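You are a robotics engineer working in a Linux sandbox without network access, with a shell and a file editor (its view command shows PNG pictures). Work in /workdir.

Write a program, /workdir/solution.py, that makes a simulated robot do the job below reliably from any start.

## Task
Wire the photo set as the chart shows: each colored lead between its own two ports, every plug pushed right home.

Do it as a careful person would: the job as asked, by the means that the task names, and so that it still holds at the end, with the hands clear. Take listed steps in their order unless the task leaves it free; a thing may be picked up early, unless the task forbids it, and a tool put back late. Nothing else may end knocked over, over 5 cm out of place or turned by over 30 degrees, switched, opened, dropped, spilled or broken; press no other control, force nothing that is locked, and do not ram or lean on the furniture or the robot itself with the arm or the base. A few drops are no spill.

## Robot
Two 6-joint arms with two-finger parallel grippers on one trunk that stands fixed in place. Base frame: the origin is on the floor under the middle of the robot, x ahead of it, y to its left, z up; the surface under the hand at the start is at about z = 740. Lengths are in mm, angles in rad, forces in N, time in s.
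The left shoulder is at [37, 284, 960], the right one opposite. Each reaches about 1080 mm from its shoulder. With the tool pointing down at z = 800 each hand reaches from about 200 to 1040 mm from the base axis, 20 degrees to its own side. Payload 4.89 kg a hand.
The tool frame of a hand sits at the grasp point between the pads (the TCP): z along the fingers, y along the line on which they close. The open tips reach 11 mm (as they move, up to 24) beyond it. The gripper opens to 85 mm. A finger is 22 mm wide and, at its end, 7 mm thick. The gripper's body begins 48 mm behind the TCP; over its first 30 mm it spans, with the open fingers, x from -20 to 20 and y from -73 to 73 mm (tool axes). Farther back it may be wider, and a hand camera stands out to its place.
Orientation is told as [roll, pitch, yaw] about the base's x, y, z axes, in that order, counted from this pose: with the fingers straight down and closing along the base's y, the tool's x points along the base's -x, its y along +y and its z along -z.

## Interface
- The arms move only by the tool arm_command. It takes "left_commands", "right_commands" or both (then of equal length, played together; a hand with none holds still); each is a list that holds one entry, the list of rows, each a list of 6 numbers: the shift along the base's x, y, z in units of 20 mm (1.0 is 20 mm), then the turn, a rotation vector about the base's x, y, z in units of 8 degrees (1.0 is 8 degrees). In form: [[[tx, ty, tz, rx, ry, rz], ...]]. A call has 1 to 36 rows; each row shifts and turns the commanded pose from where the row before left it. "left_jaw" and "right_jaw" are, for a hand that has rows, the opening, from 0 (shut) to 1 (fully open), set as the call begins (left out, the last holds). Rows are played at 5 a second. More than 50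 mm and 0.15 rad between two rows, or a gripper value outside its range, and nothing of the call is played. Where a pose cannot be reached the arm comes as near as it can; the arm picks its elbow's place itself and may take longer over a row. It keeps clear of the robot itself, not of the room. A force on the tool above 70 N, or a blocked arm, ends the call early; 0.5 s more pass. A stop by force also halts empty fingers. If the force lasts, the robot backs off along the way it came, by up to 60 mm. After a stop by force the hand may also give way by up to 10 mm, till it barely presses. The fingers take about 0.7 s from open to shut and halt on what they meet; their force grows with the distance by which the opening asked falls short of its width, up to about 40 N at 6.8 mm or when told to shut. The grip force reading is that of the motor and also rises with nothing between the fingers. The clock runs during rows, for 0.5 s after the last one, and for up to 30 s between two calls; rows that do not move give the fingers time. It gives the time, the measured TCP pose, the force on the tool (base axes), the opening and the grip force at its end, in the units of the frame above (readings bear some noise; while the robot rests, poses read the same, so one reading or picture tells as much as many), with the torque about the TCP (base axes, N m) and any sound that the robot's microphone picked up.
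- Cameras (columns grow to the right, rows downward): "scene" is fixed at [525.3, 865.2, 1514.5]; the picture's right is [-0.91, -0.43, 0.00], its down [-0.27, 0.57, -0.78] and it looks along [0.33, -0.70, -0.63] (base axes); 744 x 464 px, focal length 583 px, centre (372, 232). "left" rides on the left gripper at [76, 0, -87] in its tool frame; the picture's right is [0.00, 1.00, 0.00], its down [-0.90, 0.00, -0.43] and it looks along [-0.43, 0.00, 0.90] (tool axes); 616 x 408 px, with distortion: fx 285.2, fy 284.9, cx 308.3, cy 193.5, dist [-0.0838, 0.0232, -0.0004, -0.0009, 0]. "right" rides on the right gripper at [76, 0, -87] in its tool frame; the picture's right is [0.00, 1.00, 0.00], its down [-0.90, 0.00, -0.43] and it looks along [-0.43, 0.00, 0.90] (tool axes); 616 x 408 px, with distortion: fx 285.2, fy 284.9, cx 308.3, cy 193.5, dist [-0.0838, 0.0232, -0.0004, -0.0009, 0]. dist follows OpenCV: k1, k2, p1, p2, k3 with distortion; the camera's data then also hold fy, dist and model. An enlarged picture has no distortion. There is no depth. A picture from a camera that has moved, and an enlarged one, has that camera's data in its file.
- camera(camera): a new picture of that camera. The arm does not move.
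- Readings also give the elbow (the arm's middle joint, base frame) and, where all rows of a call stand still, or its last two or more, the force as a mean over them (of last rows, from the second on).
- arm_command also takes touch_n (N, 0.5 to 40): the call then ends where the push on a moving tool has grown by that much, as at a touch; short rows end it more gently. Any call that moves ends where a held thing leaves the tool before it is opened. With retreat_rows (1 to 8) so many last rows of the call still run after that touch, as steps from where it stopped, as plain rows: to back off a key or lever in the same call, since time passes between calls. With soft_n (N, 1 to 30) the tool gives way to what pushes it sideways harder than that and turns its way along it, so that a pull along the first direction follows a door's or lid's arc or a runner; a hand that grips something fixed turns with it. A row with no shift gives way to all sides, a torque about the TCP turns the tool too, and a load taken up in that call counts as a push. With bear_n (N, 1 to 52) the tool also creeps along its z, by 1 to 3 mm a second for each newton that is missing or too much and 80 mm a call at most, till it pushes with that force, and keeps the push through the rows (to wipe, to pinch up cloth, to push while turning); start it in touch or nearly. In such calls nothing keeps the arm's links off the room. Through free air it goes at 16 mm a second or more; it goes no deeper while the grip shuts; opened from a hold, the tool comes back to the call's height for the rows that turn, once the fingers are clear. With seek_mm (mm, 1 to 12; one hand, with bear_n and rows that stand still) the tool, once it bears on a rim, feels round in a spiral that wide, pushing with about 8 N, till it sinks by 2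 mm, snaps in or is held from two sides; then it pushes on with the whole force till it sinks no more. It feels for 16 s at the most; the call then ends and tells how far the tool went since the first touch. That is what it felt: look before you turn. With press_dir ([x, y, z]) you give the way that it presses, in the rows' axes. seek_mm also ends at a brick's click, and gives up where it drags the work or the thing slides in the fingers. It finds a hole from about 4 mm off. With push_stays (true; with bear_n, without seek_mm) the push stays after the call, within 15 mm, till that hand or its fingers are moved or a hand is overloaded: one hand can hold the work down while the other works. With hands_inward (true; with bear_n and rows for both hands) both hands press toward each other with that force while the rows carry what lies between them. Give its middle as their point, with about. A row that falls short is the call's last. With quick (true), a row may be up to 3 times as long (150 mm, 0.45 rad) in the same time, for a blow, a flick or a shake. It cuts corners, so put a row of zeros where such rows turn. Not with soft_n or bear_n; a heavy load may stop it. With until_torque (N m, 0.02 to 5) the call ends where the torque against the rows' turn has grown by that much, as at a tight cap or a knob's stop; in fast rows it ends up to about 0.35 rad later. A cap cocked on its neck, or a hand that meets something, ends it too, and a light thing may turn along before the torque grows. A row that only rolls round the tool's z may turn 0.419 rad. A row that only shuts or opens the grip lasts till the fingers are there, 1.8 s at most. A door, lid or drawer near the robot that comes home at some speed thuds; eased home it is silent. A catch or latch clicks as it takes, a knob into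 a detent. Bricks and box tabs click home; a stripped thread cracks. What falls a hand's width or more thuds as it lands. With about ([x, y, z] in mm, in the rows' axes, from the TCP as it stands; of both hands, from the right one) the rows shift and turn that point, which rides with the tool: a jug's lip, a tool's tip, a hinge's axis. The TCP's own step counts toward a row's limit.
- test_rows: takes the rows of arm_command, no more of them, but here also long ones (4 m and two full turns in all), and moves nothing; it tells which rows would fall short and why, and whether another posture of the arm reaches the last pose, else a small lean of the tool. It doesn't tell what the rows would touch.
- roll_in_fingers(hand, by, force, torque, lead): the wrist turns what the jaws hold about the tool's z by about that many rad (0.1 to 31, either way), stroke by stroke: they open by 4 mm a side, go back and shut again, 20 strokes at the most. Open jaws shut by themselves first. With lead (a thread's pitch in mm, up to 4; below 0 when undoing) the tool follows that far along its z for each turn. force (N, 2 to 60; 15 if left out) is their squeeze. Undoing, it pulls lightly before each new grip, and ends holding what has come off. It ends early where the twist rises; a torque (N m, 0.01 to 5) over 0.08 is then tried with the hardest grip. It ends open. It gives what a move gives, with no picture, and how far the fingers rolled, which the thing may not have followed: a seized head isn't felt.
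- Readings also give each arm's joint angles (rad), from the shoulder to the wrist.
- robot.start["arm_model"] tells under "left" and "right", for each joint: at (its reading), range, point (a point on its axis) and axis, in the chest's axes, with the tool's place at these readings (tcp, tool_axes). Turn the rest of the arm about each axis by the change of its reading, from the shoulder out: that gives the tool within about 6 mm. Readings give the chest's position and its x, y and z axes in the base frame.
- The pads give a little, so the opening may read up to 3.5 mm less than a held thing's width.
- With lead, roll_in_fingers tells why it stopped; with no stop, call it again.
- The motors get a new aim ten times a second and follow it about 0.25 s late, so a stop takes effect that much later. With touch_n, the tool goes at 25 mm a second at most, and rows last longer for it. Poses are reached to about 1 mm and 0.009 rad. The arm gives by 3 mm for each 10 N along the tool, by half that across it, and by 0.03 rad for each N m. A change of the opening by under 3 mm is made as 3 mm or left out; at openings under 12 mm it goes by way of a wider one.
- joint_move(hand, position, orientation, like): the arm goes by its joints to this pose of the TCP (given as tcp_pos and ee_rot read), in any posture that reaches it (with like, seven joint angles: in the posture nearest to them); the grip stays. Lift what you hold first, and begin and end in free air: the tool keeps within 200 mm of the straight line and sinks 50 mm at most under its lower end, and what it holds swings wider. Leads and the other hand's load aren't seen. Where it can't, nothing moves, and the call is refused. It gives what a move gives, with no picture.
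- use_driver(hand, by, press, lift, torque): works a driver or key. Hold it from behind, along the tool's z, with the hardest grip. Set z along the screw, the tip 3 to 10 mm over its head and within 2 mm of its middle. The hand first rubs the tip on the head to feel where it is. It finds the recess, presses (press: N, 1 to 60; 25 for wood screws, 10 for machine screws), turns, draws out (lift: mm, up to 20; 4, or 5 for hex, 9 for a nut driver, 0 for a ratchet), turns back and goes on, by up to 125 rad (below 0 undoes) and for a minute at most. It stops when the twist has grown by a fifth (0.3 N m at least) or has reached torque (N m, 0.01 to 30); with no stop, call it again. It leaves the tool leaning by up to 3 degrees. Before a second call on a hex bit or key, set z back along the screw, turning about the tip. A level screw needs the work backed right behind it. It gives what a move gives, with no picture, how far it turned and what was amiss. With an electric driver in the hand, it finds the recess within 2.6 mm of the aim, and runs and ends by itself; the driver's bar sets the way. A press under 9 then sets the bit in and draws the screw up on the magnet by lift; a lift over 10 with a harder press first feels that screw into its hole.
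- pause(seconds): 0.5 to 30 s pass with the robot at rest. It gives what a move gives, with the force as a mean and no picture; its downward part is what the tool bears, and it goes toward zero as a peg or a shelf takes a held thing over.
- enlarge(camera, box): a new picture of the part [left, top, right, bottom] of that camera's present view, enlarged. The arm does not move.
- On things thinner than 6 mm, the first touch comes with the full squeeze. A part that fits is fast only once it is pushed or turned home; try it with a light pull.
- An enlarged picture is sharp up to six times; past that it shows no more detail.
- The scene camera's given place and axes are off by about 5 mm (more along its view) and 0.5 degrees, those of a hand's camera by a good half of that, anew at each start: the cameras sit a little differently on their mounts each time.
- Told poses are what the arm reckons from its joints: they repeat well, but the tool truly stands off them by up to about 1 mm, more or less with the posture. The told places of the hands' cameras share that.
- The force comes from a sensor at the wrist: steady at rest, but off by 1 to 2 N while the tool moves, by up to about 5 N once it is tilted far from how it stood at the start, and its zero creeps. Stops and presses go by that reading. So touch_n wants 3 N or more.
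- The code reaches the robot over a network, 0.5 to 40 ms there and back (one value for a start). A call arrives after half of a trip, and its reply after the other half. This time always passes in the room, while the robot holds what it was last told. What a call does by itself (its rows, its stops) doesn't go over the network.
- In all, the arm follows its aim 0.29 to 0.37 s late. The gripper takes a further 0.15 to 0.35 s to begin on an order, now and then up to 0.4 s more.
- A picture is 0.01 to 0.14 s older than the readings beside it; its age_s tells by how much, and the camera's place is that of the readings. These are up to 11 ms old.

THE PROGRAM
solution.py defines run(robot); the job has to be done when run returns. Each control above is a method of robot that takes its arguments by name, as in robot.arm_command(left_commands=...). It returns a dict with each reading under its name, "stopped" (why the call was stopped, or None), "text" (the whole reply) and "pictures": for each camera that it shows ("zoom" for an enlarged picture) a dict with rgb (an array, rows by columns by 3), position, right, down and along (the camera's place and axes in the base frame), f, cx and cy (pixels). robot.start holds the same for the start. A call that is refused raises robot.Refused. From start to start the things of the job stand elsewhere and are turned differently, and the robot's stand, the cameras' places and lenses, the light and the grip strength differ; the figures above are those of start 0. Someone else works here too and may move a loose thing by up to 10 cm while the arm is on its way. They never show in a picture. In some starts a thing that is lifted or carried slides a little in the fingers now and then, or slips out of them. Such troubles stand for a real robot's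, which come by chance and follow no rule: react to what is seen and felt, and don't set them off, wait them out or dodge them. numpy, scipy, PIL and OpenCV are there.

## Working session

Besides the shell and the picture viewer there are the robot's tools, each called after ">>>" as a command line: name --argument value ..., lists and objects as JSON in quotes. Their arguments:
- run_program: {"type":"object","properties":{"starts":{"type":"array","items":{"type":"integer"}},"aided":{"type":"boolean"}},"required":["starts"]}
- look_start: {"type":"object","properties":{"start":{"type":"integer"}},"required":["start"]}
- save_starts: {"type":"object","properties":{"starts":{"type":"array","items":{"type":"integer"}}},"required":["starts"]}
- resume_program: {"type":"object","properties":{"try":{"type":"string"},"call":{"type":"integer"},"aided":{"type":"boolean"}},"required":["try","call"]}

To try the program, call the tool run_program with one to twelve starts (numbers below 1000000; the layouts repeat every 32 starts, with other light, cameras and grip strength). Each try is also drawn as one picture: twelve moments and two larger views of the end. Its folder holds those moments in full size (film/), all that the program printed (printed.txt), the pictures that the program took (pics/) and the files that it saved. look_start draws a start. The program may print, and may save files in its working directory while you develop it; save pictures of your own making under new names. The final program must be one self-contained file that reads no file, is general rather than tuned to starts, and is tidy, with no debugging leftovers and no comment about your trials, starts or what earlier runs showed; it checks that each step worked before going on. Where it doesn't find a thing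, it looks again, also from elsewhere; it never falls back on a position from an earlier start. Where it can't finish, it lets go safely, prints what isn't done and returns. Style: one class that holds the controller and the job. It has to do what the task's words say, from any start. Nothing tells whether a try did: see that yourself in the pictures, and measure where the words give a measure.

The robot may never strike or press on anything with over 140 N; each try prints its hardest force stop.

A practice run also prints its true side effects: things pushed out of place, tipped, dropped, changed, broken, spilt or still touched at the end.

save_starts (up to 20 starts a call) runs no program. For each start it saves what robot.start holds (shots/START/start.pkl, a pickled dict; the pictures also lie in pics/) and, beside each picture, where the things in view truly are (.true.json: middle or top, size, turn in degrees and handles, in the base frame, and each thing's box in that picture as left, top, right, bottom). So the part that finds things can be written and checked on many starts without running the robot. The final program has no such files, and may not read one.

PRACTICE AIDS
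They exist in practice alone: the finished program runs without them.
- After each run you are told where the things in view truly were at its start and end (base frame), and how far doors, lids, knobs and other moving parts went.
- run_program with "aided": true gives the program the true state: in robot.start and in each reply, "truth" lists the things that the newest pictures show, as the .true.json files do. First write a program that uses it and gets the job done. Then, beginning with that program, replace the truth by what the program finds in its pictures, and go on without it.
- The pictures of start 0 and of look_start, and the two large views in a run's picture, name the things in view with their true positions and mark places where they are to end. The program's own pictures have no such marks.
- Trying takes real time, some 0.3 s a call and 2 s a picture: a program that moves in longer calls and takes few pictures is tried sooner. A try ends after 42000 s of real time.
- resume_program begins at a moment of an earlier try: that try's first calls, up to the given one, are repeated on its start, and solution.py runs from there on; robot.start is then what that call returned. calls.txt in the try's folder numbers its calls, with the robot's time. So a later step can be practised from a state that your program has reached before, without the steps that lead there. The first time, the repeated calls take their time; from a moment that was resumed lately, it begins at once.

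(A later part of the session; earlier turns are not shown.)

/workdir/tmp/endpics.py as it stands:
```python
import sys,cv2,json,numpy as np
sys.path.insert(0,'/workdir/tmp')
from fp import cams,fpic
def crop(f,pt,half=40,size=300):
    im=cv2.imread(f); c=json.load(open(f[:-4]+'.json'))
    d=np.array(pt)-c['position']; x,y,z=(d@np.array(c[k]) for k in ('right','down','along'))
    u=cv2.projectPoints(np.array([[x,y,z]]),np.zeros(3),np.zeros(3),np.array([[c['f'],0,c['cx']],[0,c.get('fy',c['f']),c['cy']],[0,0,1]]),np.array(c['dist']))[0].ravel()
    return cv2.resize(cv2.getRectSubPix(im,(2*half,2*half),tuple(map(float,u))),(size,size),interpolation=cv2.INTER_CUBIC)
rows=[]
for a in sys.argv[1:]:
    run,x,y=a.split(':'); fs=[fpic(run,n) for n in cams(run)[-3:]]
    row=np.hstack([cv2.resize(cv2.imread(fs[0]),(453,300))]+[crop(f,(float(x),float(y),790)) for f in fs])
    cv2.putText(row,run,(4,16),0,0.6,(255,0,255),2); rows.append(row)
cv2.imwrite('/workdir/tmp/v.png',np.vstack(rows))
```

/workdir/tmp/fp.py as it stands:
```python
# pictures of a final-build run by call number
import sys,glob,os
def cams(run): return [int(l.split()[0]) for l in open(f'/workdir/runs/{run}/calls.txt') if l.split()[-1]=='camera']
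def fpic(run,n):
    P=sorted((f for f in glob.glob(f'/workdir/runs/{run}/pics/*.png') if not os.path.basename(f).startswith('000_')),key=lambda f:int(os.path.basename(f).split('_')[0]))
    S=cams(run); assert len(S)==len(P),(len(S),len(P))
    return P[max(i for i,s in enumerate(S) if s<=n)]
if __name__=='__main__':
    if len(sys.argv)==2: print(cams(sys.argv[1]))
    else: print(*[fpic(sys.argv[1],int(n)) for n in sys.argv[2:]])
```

View /workdir/tmp/v.png

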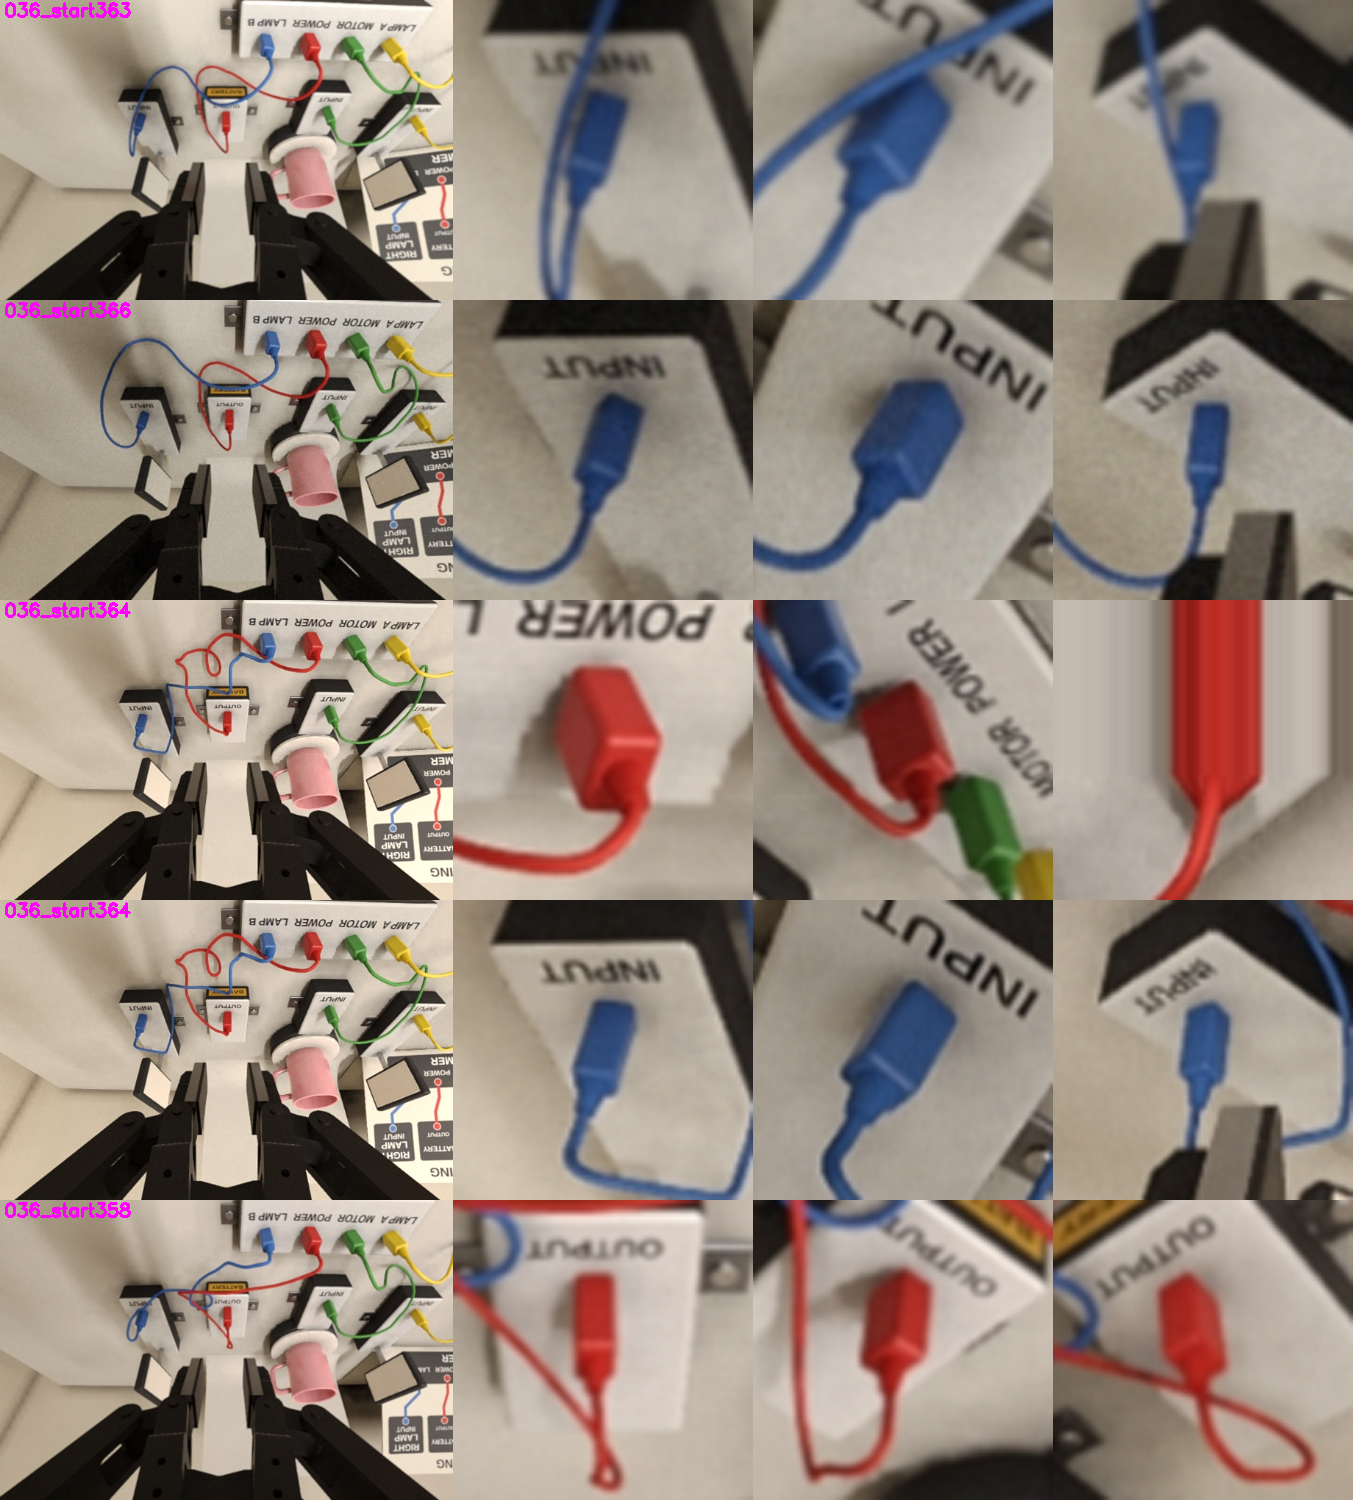

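View /workdir/runs/036_start364/film.png

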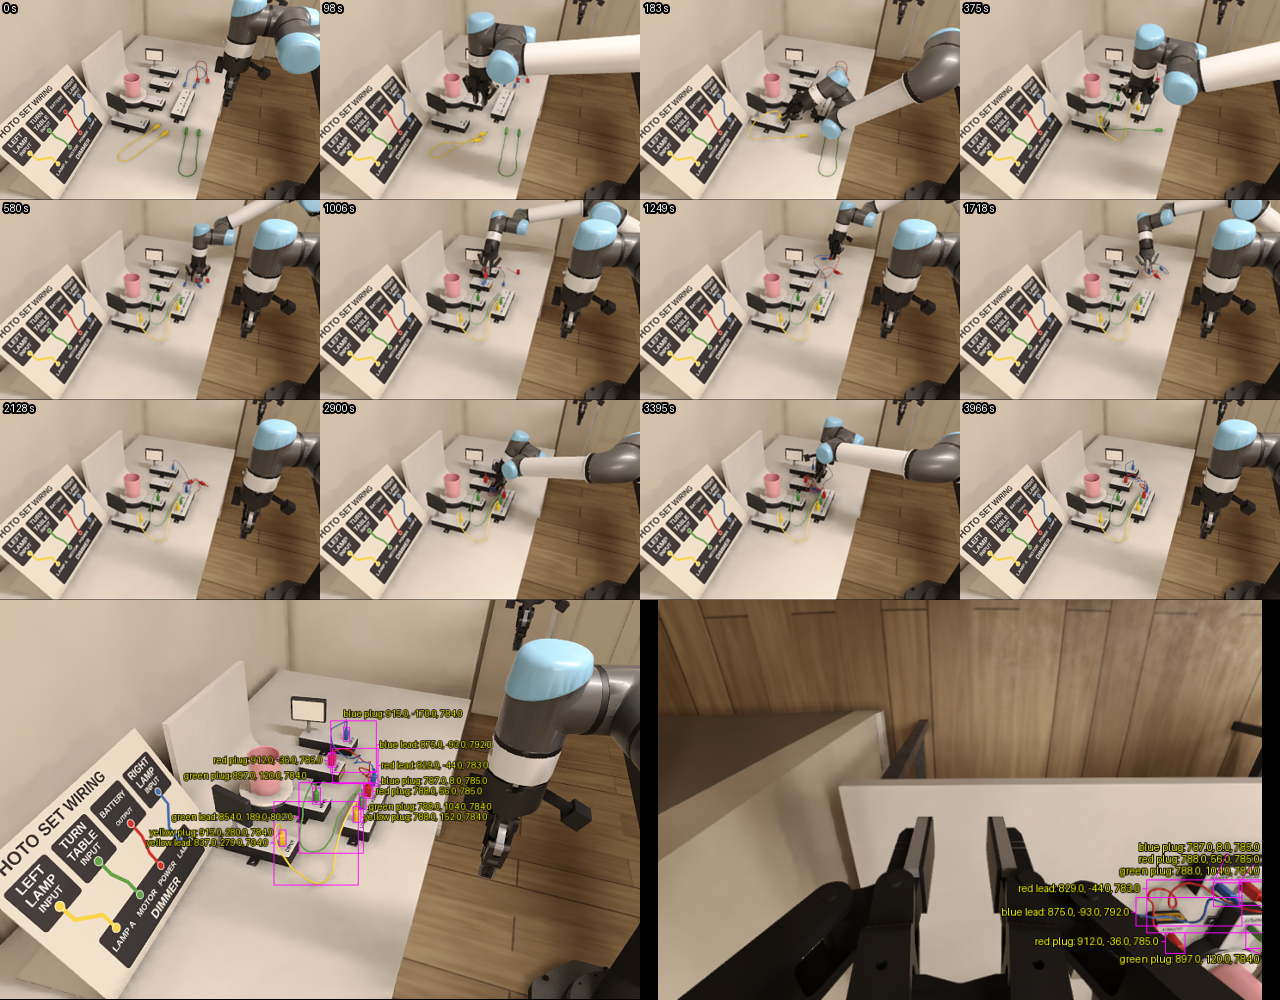

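>>> run_program --starts '[368,369,370,371,372,373,374,375]'

```text
start 368: the program ran to its end; ended at 796 s after 336 calls; force stops 0; side effects: none; picture: runs/037_start368/film.png
truly, at the start (base frame, mm): yellow lead middle [860.0, 308.0, 742.0]; yellow plug middle [778.0, 200.0, 746.0], turned 154.0 degrees; yellow plug middle [826.0, 176.0, 746.0], turned 154.0 degrees; green lead middle [744.0, 288.0, 742.0]; green plug middle [675.0, 171.0, 746.0], turned 161.0 degrees; green plug middle [726.0, 153.0, 746.0], turned 161.0 degrees; red lead middle [645.0, -174.0, 742.0]; red plug middle [648.0, -38.0, 746.0], turned -13.0 degrees; red plug middle [700.0, -50.0, 746.0], turned -13.0 degrees; blue lead middle [860.0, -249.0, 742.0]; blue plug middle [813.0, -126.0, 746.0], turned 18.0 degrees; blue plug middle [865.0, -109.0, 746.0], turned 18.0 degrees
truly, at the end (base frame, mm): yellow lead middle [870.0, 205.0, 799.0]; yellow plug middle [788.0, 102.0, 784.0], turned 22.0 degrees; yellow plug middle [915.0, 230.0, 784.0], turned 30.0 degrees; green lead middle [854.0, 142.0, 823.0]; green plug middle [788.0, 54.0, 784.0], turned 105.0 degrees; green plug middle [897.0, 70.0, 784.0], turned 142.0 degrees; red lead middle [880.0, -77.0, 790.0]; red plug middle [788.0, 6.0, 785.0], turned 180.0 degrees; red plug middle [913.0, -85.0, 785.0], turned 179.0 degrees; blue lead middle [814.0, -168.0, 806.0]; blue plug middle [915.0, -220.0, 784.0], turned 22.0 degrees; blue plug middle [787.0, -42.0, 785.0], turned 180.0 degrees
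All eight plugs are home.

start 369: the program ran to its end; ended at 784 s after 337 calls; force stops 0; side effects: none; picture: runs/037_start369/film.png
truly, at the start (base frame, mm): yellow lead middle [782.0, 374.0, 742.0]; yellow plug middle [787.0, 238.0, 746.0], turned -167.0 degrees; yellow plug middle [839.0, 250.0, 746.0], turned -167.0 degrees; green lead middle [618.0, 313.0, 740.0]; green plug middle [649.0, 180.0, 746.0], turned -155.0 degrees; green plug middle [698.0, 203.0, 746.0], turned -155.0 degrees; red lead middle [748.0, -182.0, 747.0]; red plug middle [667.0, -77.0, 746.0], turned 25.0 degrees; red plug middle [715.0, -53.0, 746.0], turned 25.0 degrees; blue lead middle [750.0, -293.0, 742.0]; blue plug middle [776.0, -160.0, 746.0], turned -23.0 degrees; blue plug middle [826.0, -180.0, 746.0], turned -23.0 degrees
truly, at the end (base frame, mm): yellow lead middle [837.0, 216.0, 802.0]; yellow plug middle [788.0, 102.0, 784.0], turned -7.0 degrees; yellow plug middle [915.0, 230.0, 784.0], turned 165.0 degrees; green lead middle [858.0, 128.0, 800.0]; green plug middle [788.0, 54.0, 784.0], turned 7.0 degrees; green plug middle [897.0, 70.0, 784.0], turned 143.0 degrees; red lead middle [872.0, -75.0, 788.0]; red plug middle [788.0, 6.0, 785.0], turned 180.0 degrees; red plug middle [913.0, -85.0, 785.0], turned 180.0 degrees; blue lead middle [823.0, -180.0, 801.0]; blue plug middle [788.0, -42.0, 784.0], turned 90.0 degrees; blue plug middle [915.0, -220.0, 784.0], turned 22.0 degrees
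All eight plugs are home.

start 370: the program ran to its end; ended at 777 s after 339 calls; force stops 0; side effects: none; picture: runs/037_start370/film.png
truly, at the start (base frame, mm): yellow lead middle [731.0, 350.0, 742.0]; yellow plug middle [775.0, 222.0, 746.0], turned -149.0 degrees; yellow plug middle [822.0, 249.0, 746.0], turned -149.0 degrees; green lead middle [636.0, 268.0, 742.0]; green plug middle [668.0, 136.0, 746.0], turned -155.0 degrees; green plug middle [717.0, 159.0, 746.0], turned -155.0 degrees; red lead middle [661.0, -270.0, 742.0]; red plug middle [676.0, -136.0, 746.0], turned -18.0 degrees; red plug middle [728.0, -152.0, 746.0], turned -18.0 degrees; blue lead middle [853.0, -311.0, 742.0]; blue plug middle [786.0, -192.0, 746.0], turned 18.0 degrees; blue plug middle [838.0, -176.0, 746.0], turned 18.0 degrees
truly, at the end (base frame, mm): yellow lead middle [820.0, 230.0, 805.0]; yellow plug middle [788.0, 102.0, 784.0], turned 151.0 degrees; yellow plug middle [915.0, 230.0, 784.0], turned 166.0 degrees; green lead middle [850.0, 142.0, 814.0]; green plug middle [788.0, 54.0, 784.0], turned 128.0 degrees; green plug middle [897.0, 70.0, 784.0], turned 143.0 degrees; red lead middle [873.0, -74.0, 789.0]; red plug middle [788.0, 6.0, 785.0], turned 179.0 degrees; red plug middle [913.0, -85.0, 785.0], turned 179.0 degrees; blue lead middle [835.0, -173.0, 801.0]; blue plug middle [788.0, -42.0, 784.0], turned 173.0 degrees; blue plug middle [915.0, -220.0, 784.0], turned 30.0 degrees
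All eight plugs are home.

start 371: the program ran to its end; ended at 1170 s after 488 calls; force stops 0; side effects: none; picture: runs/037_start371/film.png
truly, at the start (base frame, mm): yellow lead middle [804.0, 339.0, 742.0]; yellow plug middle [790.0, 203.0, 746.0], turned -175.0 degrees; yellow plug middle [844.0, 209.0, 746.0], turned -175.0 degrees; green lead middle [731.0, 406.0, 742.0]; green plug middle [707.0, 272.0, 746.0], turned -179.0 degrees; green plug middle [761.0, 274.0, 746.0], turned -179.0 degrees; red lead middle [808.0, -274.0, 743.0]; red plug middle [759.0, -146.0, 746.0], turned 11.0 degrees; red plug middle [813.0, -140.0, 746.0], turned 9.0 degrees; blue lead middle [824.0, -338.0, 754.0]; blue plug middle [814.0, -200.0, 749.0], turned 4.0 degrees; blue plug middle [862.0, -213.0, 746.0], turned -22.0 degrees
truly, at the end (base frame, mm): yellow lead middle [816.0, 227.0, 800.0]; yellow plug middle [788.0, 102.0, 784.0], turned 157.0 degrees; yellow plug middle [915.0, 230.0, 784.0], turned 158.0 degrees; green lead middle [856.0, 138.0, 805.0]; green plug middle [788.0, 54.0, 784.0], turned 106.0 degrees; green plug middle [897.0, 70.0, 784.0], turned 143.0 degrees; red lead middle [860.0, -93.0, 798.0]; red plug middle [788.0, 6.0, 785.0], turned 179.0 degrees; red plug middle [912.0, -86.0, 785.0], turned 180.0 degrees; blue lead middle [846.0, -123.0, 801.0]; blue plug middle [788.0, -42.0, 784.0], turned -74.0 degrees; blue plug middle [915.0, -220.0, 784.0], turned -68.0 degrees
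wire_plug: the right hand did not arrive: stopped in row 4 (right hand): the force on the tool changed by as much as was asked; the commanded pose now lies on the row's line, as far along as the tool got
wire_plug: the lead is caught
lay_down: no place to lay the plug down
wire_plug: the lead is caught
All eight plugs are home.

start 372: the program ran to its end; ended at 725 s after 311 calls; force stops 0; side effects: none; picture: runs/037_start372/film.png
truly, at the start (base frame, mm): yellow lead middle [804.0, 394.0, 744.0]; yellow plug middle [772.0, 262.0, 747.0], turned 178.0 degrees; yellow plug middle [826.0, 261.0, 747.0], turned 179.0 degrees; green lead middle [792.0, 306.0, 742.0]; green plug middle [706.0, 200.0, 746.0], turned 153.0 degrees; green plug middle [754.0, 175.0, 746.0], turned 152.0 degrees; red lead middle [648.0, -226.0, 742.0]; red plug middle [667.0, -91.0, 746.0], turned -19.0 degrees; red plug middle [718.0, -109.0, 746.0], turned -19.0 degrees; blue lead middle [826.0, -278.0, 742.0]; blue plug middle [802.0, -144.0, 746.0], turned -1.0 degrees; blue plug middle [856.0, -145.0, 746.0], turned -1.0 degrees
truly, at the end (base frame, mm): yellow lead middle [899.0, 142.0, 852.0]; yellow plug middle [788.0, 102.0, 784.0], turned 112.0 degrees; yellow plug middle [915.0, 230.0, 784.0], turned 165.0 degrees; green lead middle [852.0, 136.0, 845.0]; green plug middle [788.0, 54.0, 784.0], turned 0.0 degrees; green plug middle [897.0, 70.0, 784.0], turned 143.0 degrees; red lead middle [869.0, -73.0, 788.0]; red plug middle [788.0, 6.0, 785.0], turned 180.0 degrees; red plug middle [913.0, -85.0, 785.0], turned 179.0 degrees; blue lead middle [858.0, -169.0, 799.0]; blue plug middle [788.0, -42.0, 784.0], turned 83.0 degrees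; blue plug middle [915.0, -221.0, 784.0], turned 157.0 degrees
All eight plugs are home.

start 373: the program ran to its end; ended at 1194 s after 507 calls; force stops 0; side effects: none; picture: runs/037_start373/film.png
truly, at the start (base frame, mm): yellow lead middle [823.0, 357.0, 742.0]; yellow plug middle [777.0, 229.0, 746.0], turned 172.0 degrees; yellow plug middle [830.0, 221.0, 746.0], turned 172.0 degrees; green lead middle [674.0, 221.0, 742.0]; green plug middle [666.0, 86.0, 746.0], turned -172.0 degrees; green plug middle [719.0, 93.0, 746.0], turned -172.0 degrees; red lead middle [677.0, -261.0, 742.0]; red plug middle [697.0, -127.0, 746.0], turned -20.0 degrees; red plug middle [748.0, -145.0, 746.0], turned -20.0 degrees; blue lead middle [854.0, -252.0, 742.0]; blue plug middle [804.0, -130.0, 746.0], turned 17.0 degrees; blue plug middle [855.0, -114.0, 746.0], turned 17.0 degrees
truly, at the end (base frame, mm): yellow lead middle [843.0, 221.0, 800.0]; yellow plug middle [788.0, 102.0, 784.0], turned 30.0 degrees; yellow plug middle [915.0, 230.0, 784.0], turned 120.0 degrees; green lead middle [847.0, 145.0, 825.0]; green plug middle [788.0, 54.0, 784.0], turned 128.0 degrees; green plug middle [897.0, 70.0, 784.0], turned 142.0 degrees; red lead middle [887.0, -76.0, 793.0]; red plug middle [788.0, 6.0, 785.0], turned 179.0 degrees; red plug middle [913.0, -85.0, 785.0], turned 179.0 degrees; blue lead middle [856.0, -126.0, 789.0]; blue plug middle [915.0, -220.0, 784.0], turned -8.0 degrees; blue plug middle [788.0, -42.0, 784.0], turned 16.0 degrees
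wire_plug: the plug did not go into right lamp
wire_plug: the red cord was caught under the plug in right lamp
All eight plugs are home.

start 374: the program ran to its end; ended at 1481 s after 584 calls; force stops 0; side effects: none; picture: runs/037_start374/film.png
truly, at the start (base frame, mm): yellow lead middle [699.0, 276.0, 746.0]; yellow plug middle [672.0, 144.0, 746.0], turned -179.0 degrees; yellow plug middle [726.0, 145.0, 746.0], turned -179.0 degrees; green lead middle [806.0, 399.0, 742.0]; green plug middle [733.0, 284.0, 746.0], turned 159.0 degrees; green plug middle [784.0, 265.0, 746.0], turned 159.0 degrees; red lead middle [697.0, -150.0, 742.0]; red plug middle [670.0, -17.0, 746.0], turned 0.0 degrees; red plug middle [724.0, -17.0, 746.0], turned 0.0 degrees; blue lead middle [823.0, -261.0, 742.0]; blue plug middle [769.0, -136.0, 746.0], turned 12.0 degrees; blue plug middle [822.0, -125.0, 746.0], turned 12.0 degrees
truly, at the end (base frame, mm): yellow lead middle [837.0, 275.0, 786.0]; yellow plug middle [788.0, 152.0, 784.0], turned 134.0 degrees; yellow plug middle [915.0, 280.0, 785.0], turned 121.0 degrees; green lead middle [848.0, 148.0, 830.0]; green plug middle [788.0, 104.0, 784.0], turned 21.0 degrees; green plug middle [897.0, 120.0, 784.0], turned -83.0 degrees; red lead middle [873.0, -24.0, 788.0]; red plug middle [788.0, 56.0, 785.0], turned 180.0 degrees; red plug middle [913.0, -35.0, 785.0], turned -180.0 degrees; blue lead middle [835.0, -121.0, 802.0]; blue plug middle [788.0, 8.0, 784.0], turned -180.0 degrees; blue plug middle [915.0, -170.0, 784.0], turned 29.0 degrees
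wire_plug: the lead is caught
wire_plug: the left hand did not arrive: stopped in row 2 (left hand): the force on the tool changed by as much as was asked; the commanded pose now lies on the row's line, as far along as the tool got
All eight plugs are home.

start 375: the program ran to its end; ended at 737 s after 311 calls; force stops 0; side effects: none; picture: runs/037_start375/film.png
truly, at the start (base frame, mm): yellow lead middle [813.0, 342.0, 742.0]; yellow plug middle [789.0, 208.0, 746.0], turned -179.0 degrees; yellow plug middle [843.0, 210.0, 746.0], turned -179.0 degrees; green lead middle [746.0, 280.0, 742.0]; green plug middle [721.0, 147.0, 746.0], turned -179.0 degrees; green plug middle [775.0, 147.0, 746.0], turned -179.0 degrees; red lead middle [695.0, -343.0, 742.0]; red plug middle [663.0, -211.0, 746.0], turned 2.0 degrees; red plug middle [717.0, -209.0, 746.0], turned 2.0 degrees; blue lead middle [777.0, -364.0, 742.0]; blue plug middle [800.0, -230.0, 746.0], turned -21.0 degrees; blue plug middle [850.0, -249.0, 746.0], turned -21.0 degrees
truly, at the end (base frame, mm): yellow lead middle [832.0, 175.0, 798.0]; yellow plug middle [788.0, 52.0, 784.0], turned 79.0 degrees; yellow plug middle [915.0, 180.0, 784.0], turned 158.0 degrees; green lead middle [855.0, 92.0, 826.0]; green plug middle [788.0, 4.0, 784.0], turned 120.0 degrees; green plug middle [897.0, 20.0, 784.0], turned 135.0 degrees; red lead middle [872.0, -124.0, 788.0]; red plug middle [788.0, -44.0, 785.0], turned 180.0 degrees; red plug middle [913.0, -135.0, 785.0], turned 180.0 degrees; blue lead middle [831.0, -221.0, 802.0]; blue plug middle [788.0, -92.0, 784.0], turned 179.0 degrees; blue plug middle [915.0, -270.0, 784.0], turned 22.0 degrees
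All eight plugs are home.
```

```bash
cd /workdir && python3 tmp/endpics.py 037_start371:912:-86 037_start373:915:-220 037_start374:897:120
md5sum solution.py runs/03[567]_*/solution.py | cut -d' ' -f1 | sort | uniq -c
echo "tries with troubles:"; for d in runs/03[567]_*; do n=$(grep -vc "All eight" $d/printed.txt); [ $n -gt 0 ] && echo "$d $n"; done
echo "slips:"; grep -c -E "left the tool|slipped" runs/03[567]_*/printed.txt | grep -v ':0'
echo "file use / leftovers:"; grep -nE "open\(|pickle|imread|imwrite|truth|self\.note|self\.probe|start [0-9]|TODO" solution.py; grep -c "^class " solution.py; python3 -c "import ast;ast.parse(open('solution.py').read());print('parses')"
```

```text
     33 4bff4f1b020ebd5d7600c5661e03021d
tries with troubles:
runs/035_start346 1
runs/036_start356 1
runs/036_start358 4
runs/036_start364 20
runs/037_start371 4
runs/037_start373 2
runs/037_start374 2
slips:
runs/036_start358/printed.txt:1
runs/036_start364/printed.txt:3
file use / leftovers:
1
parses
```

View /workdir/tmp/v.png

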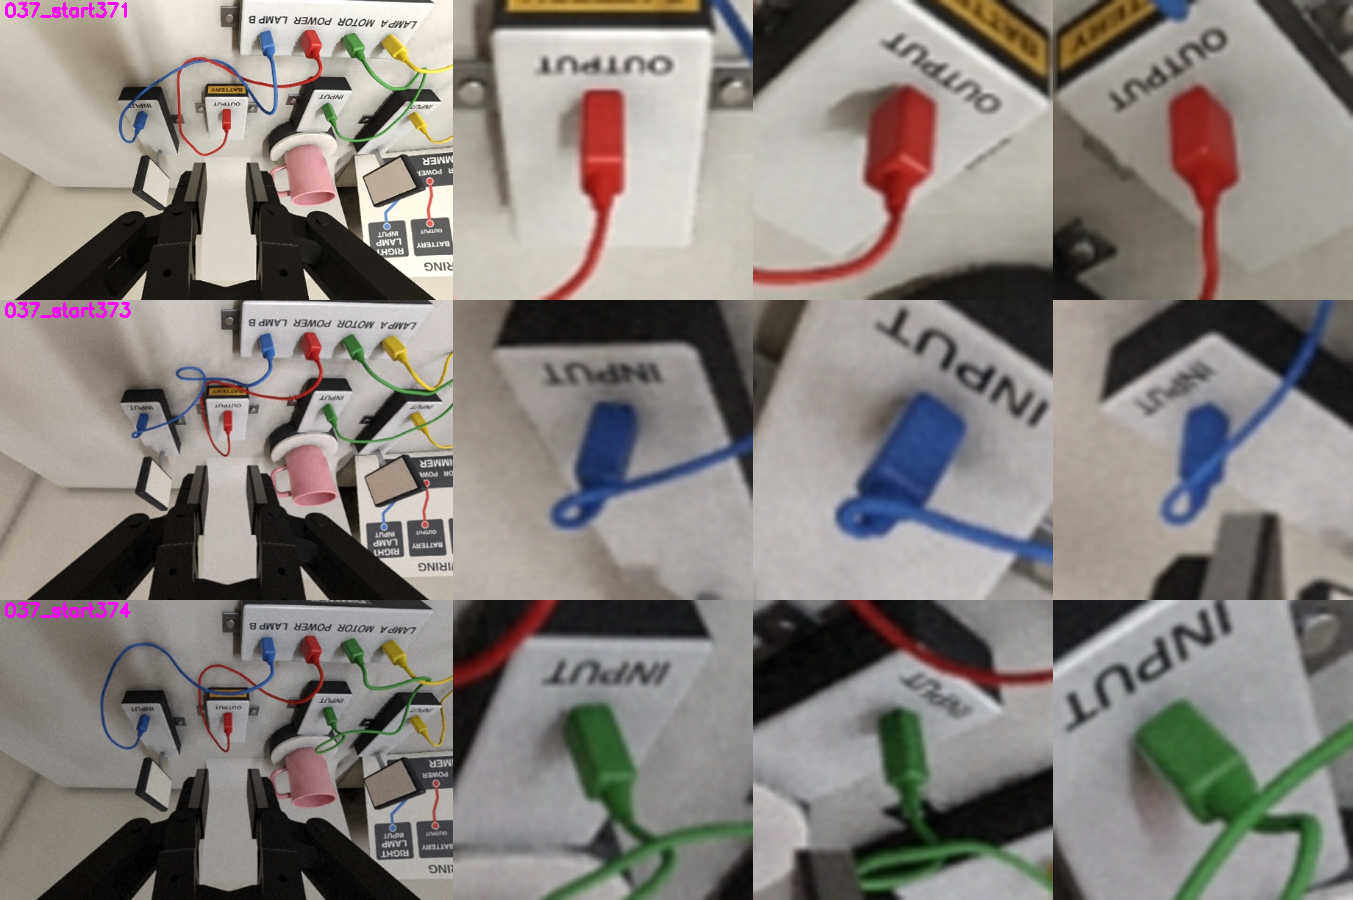

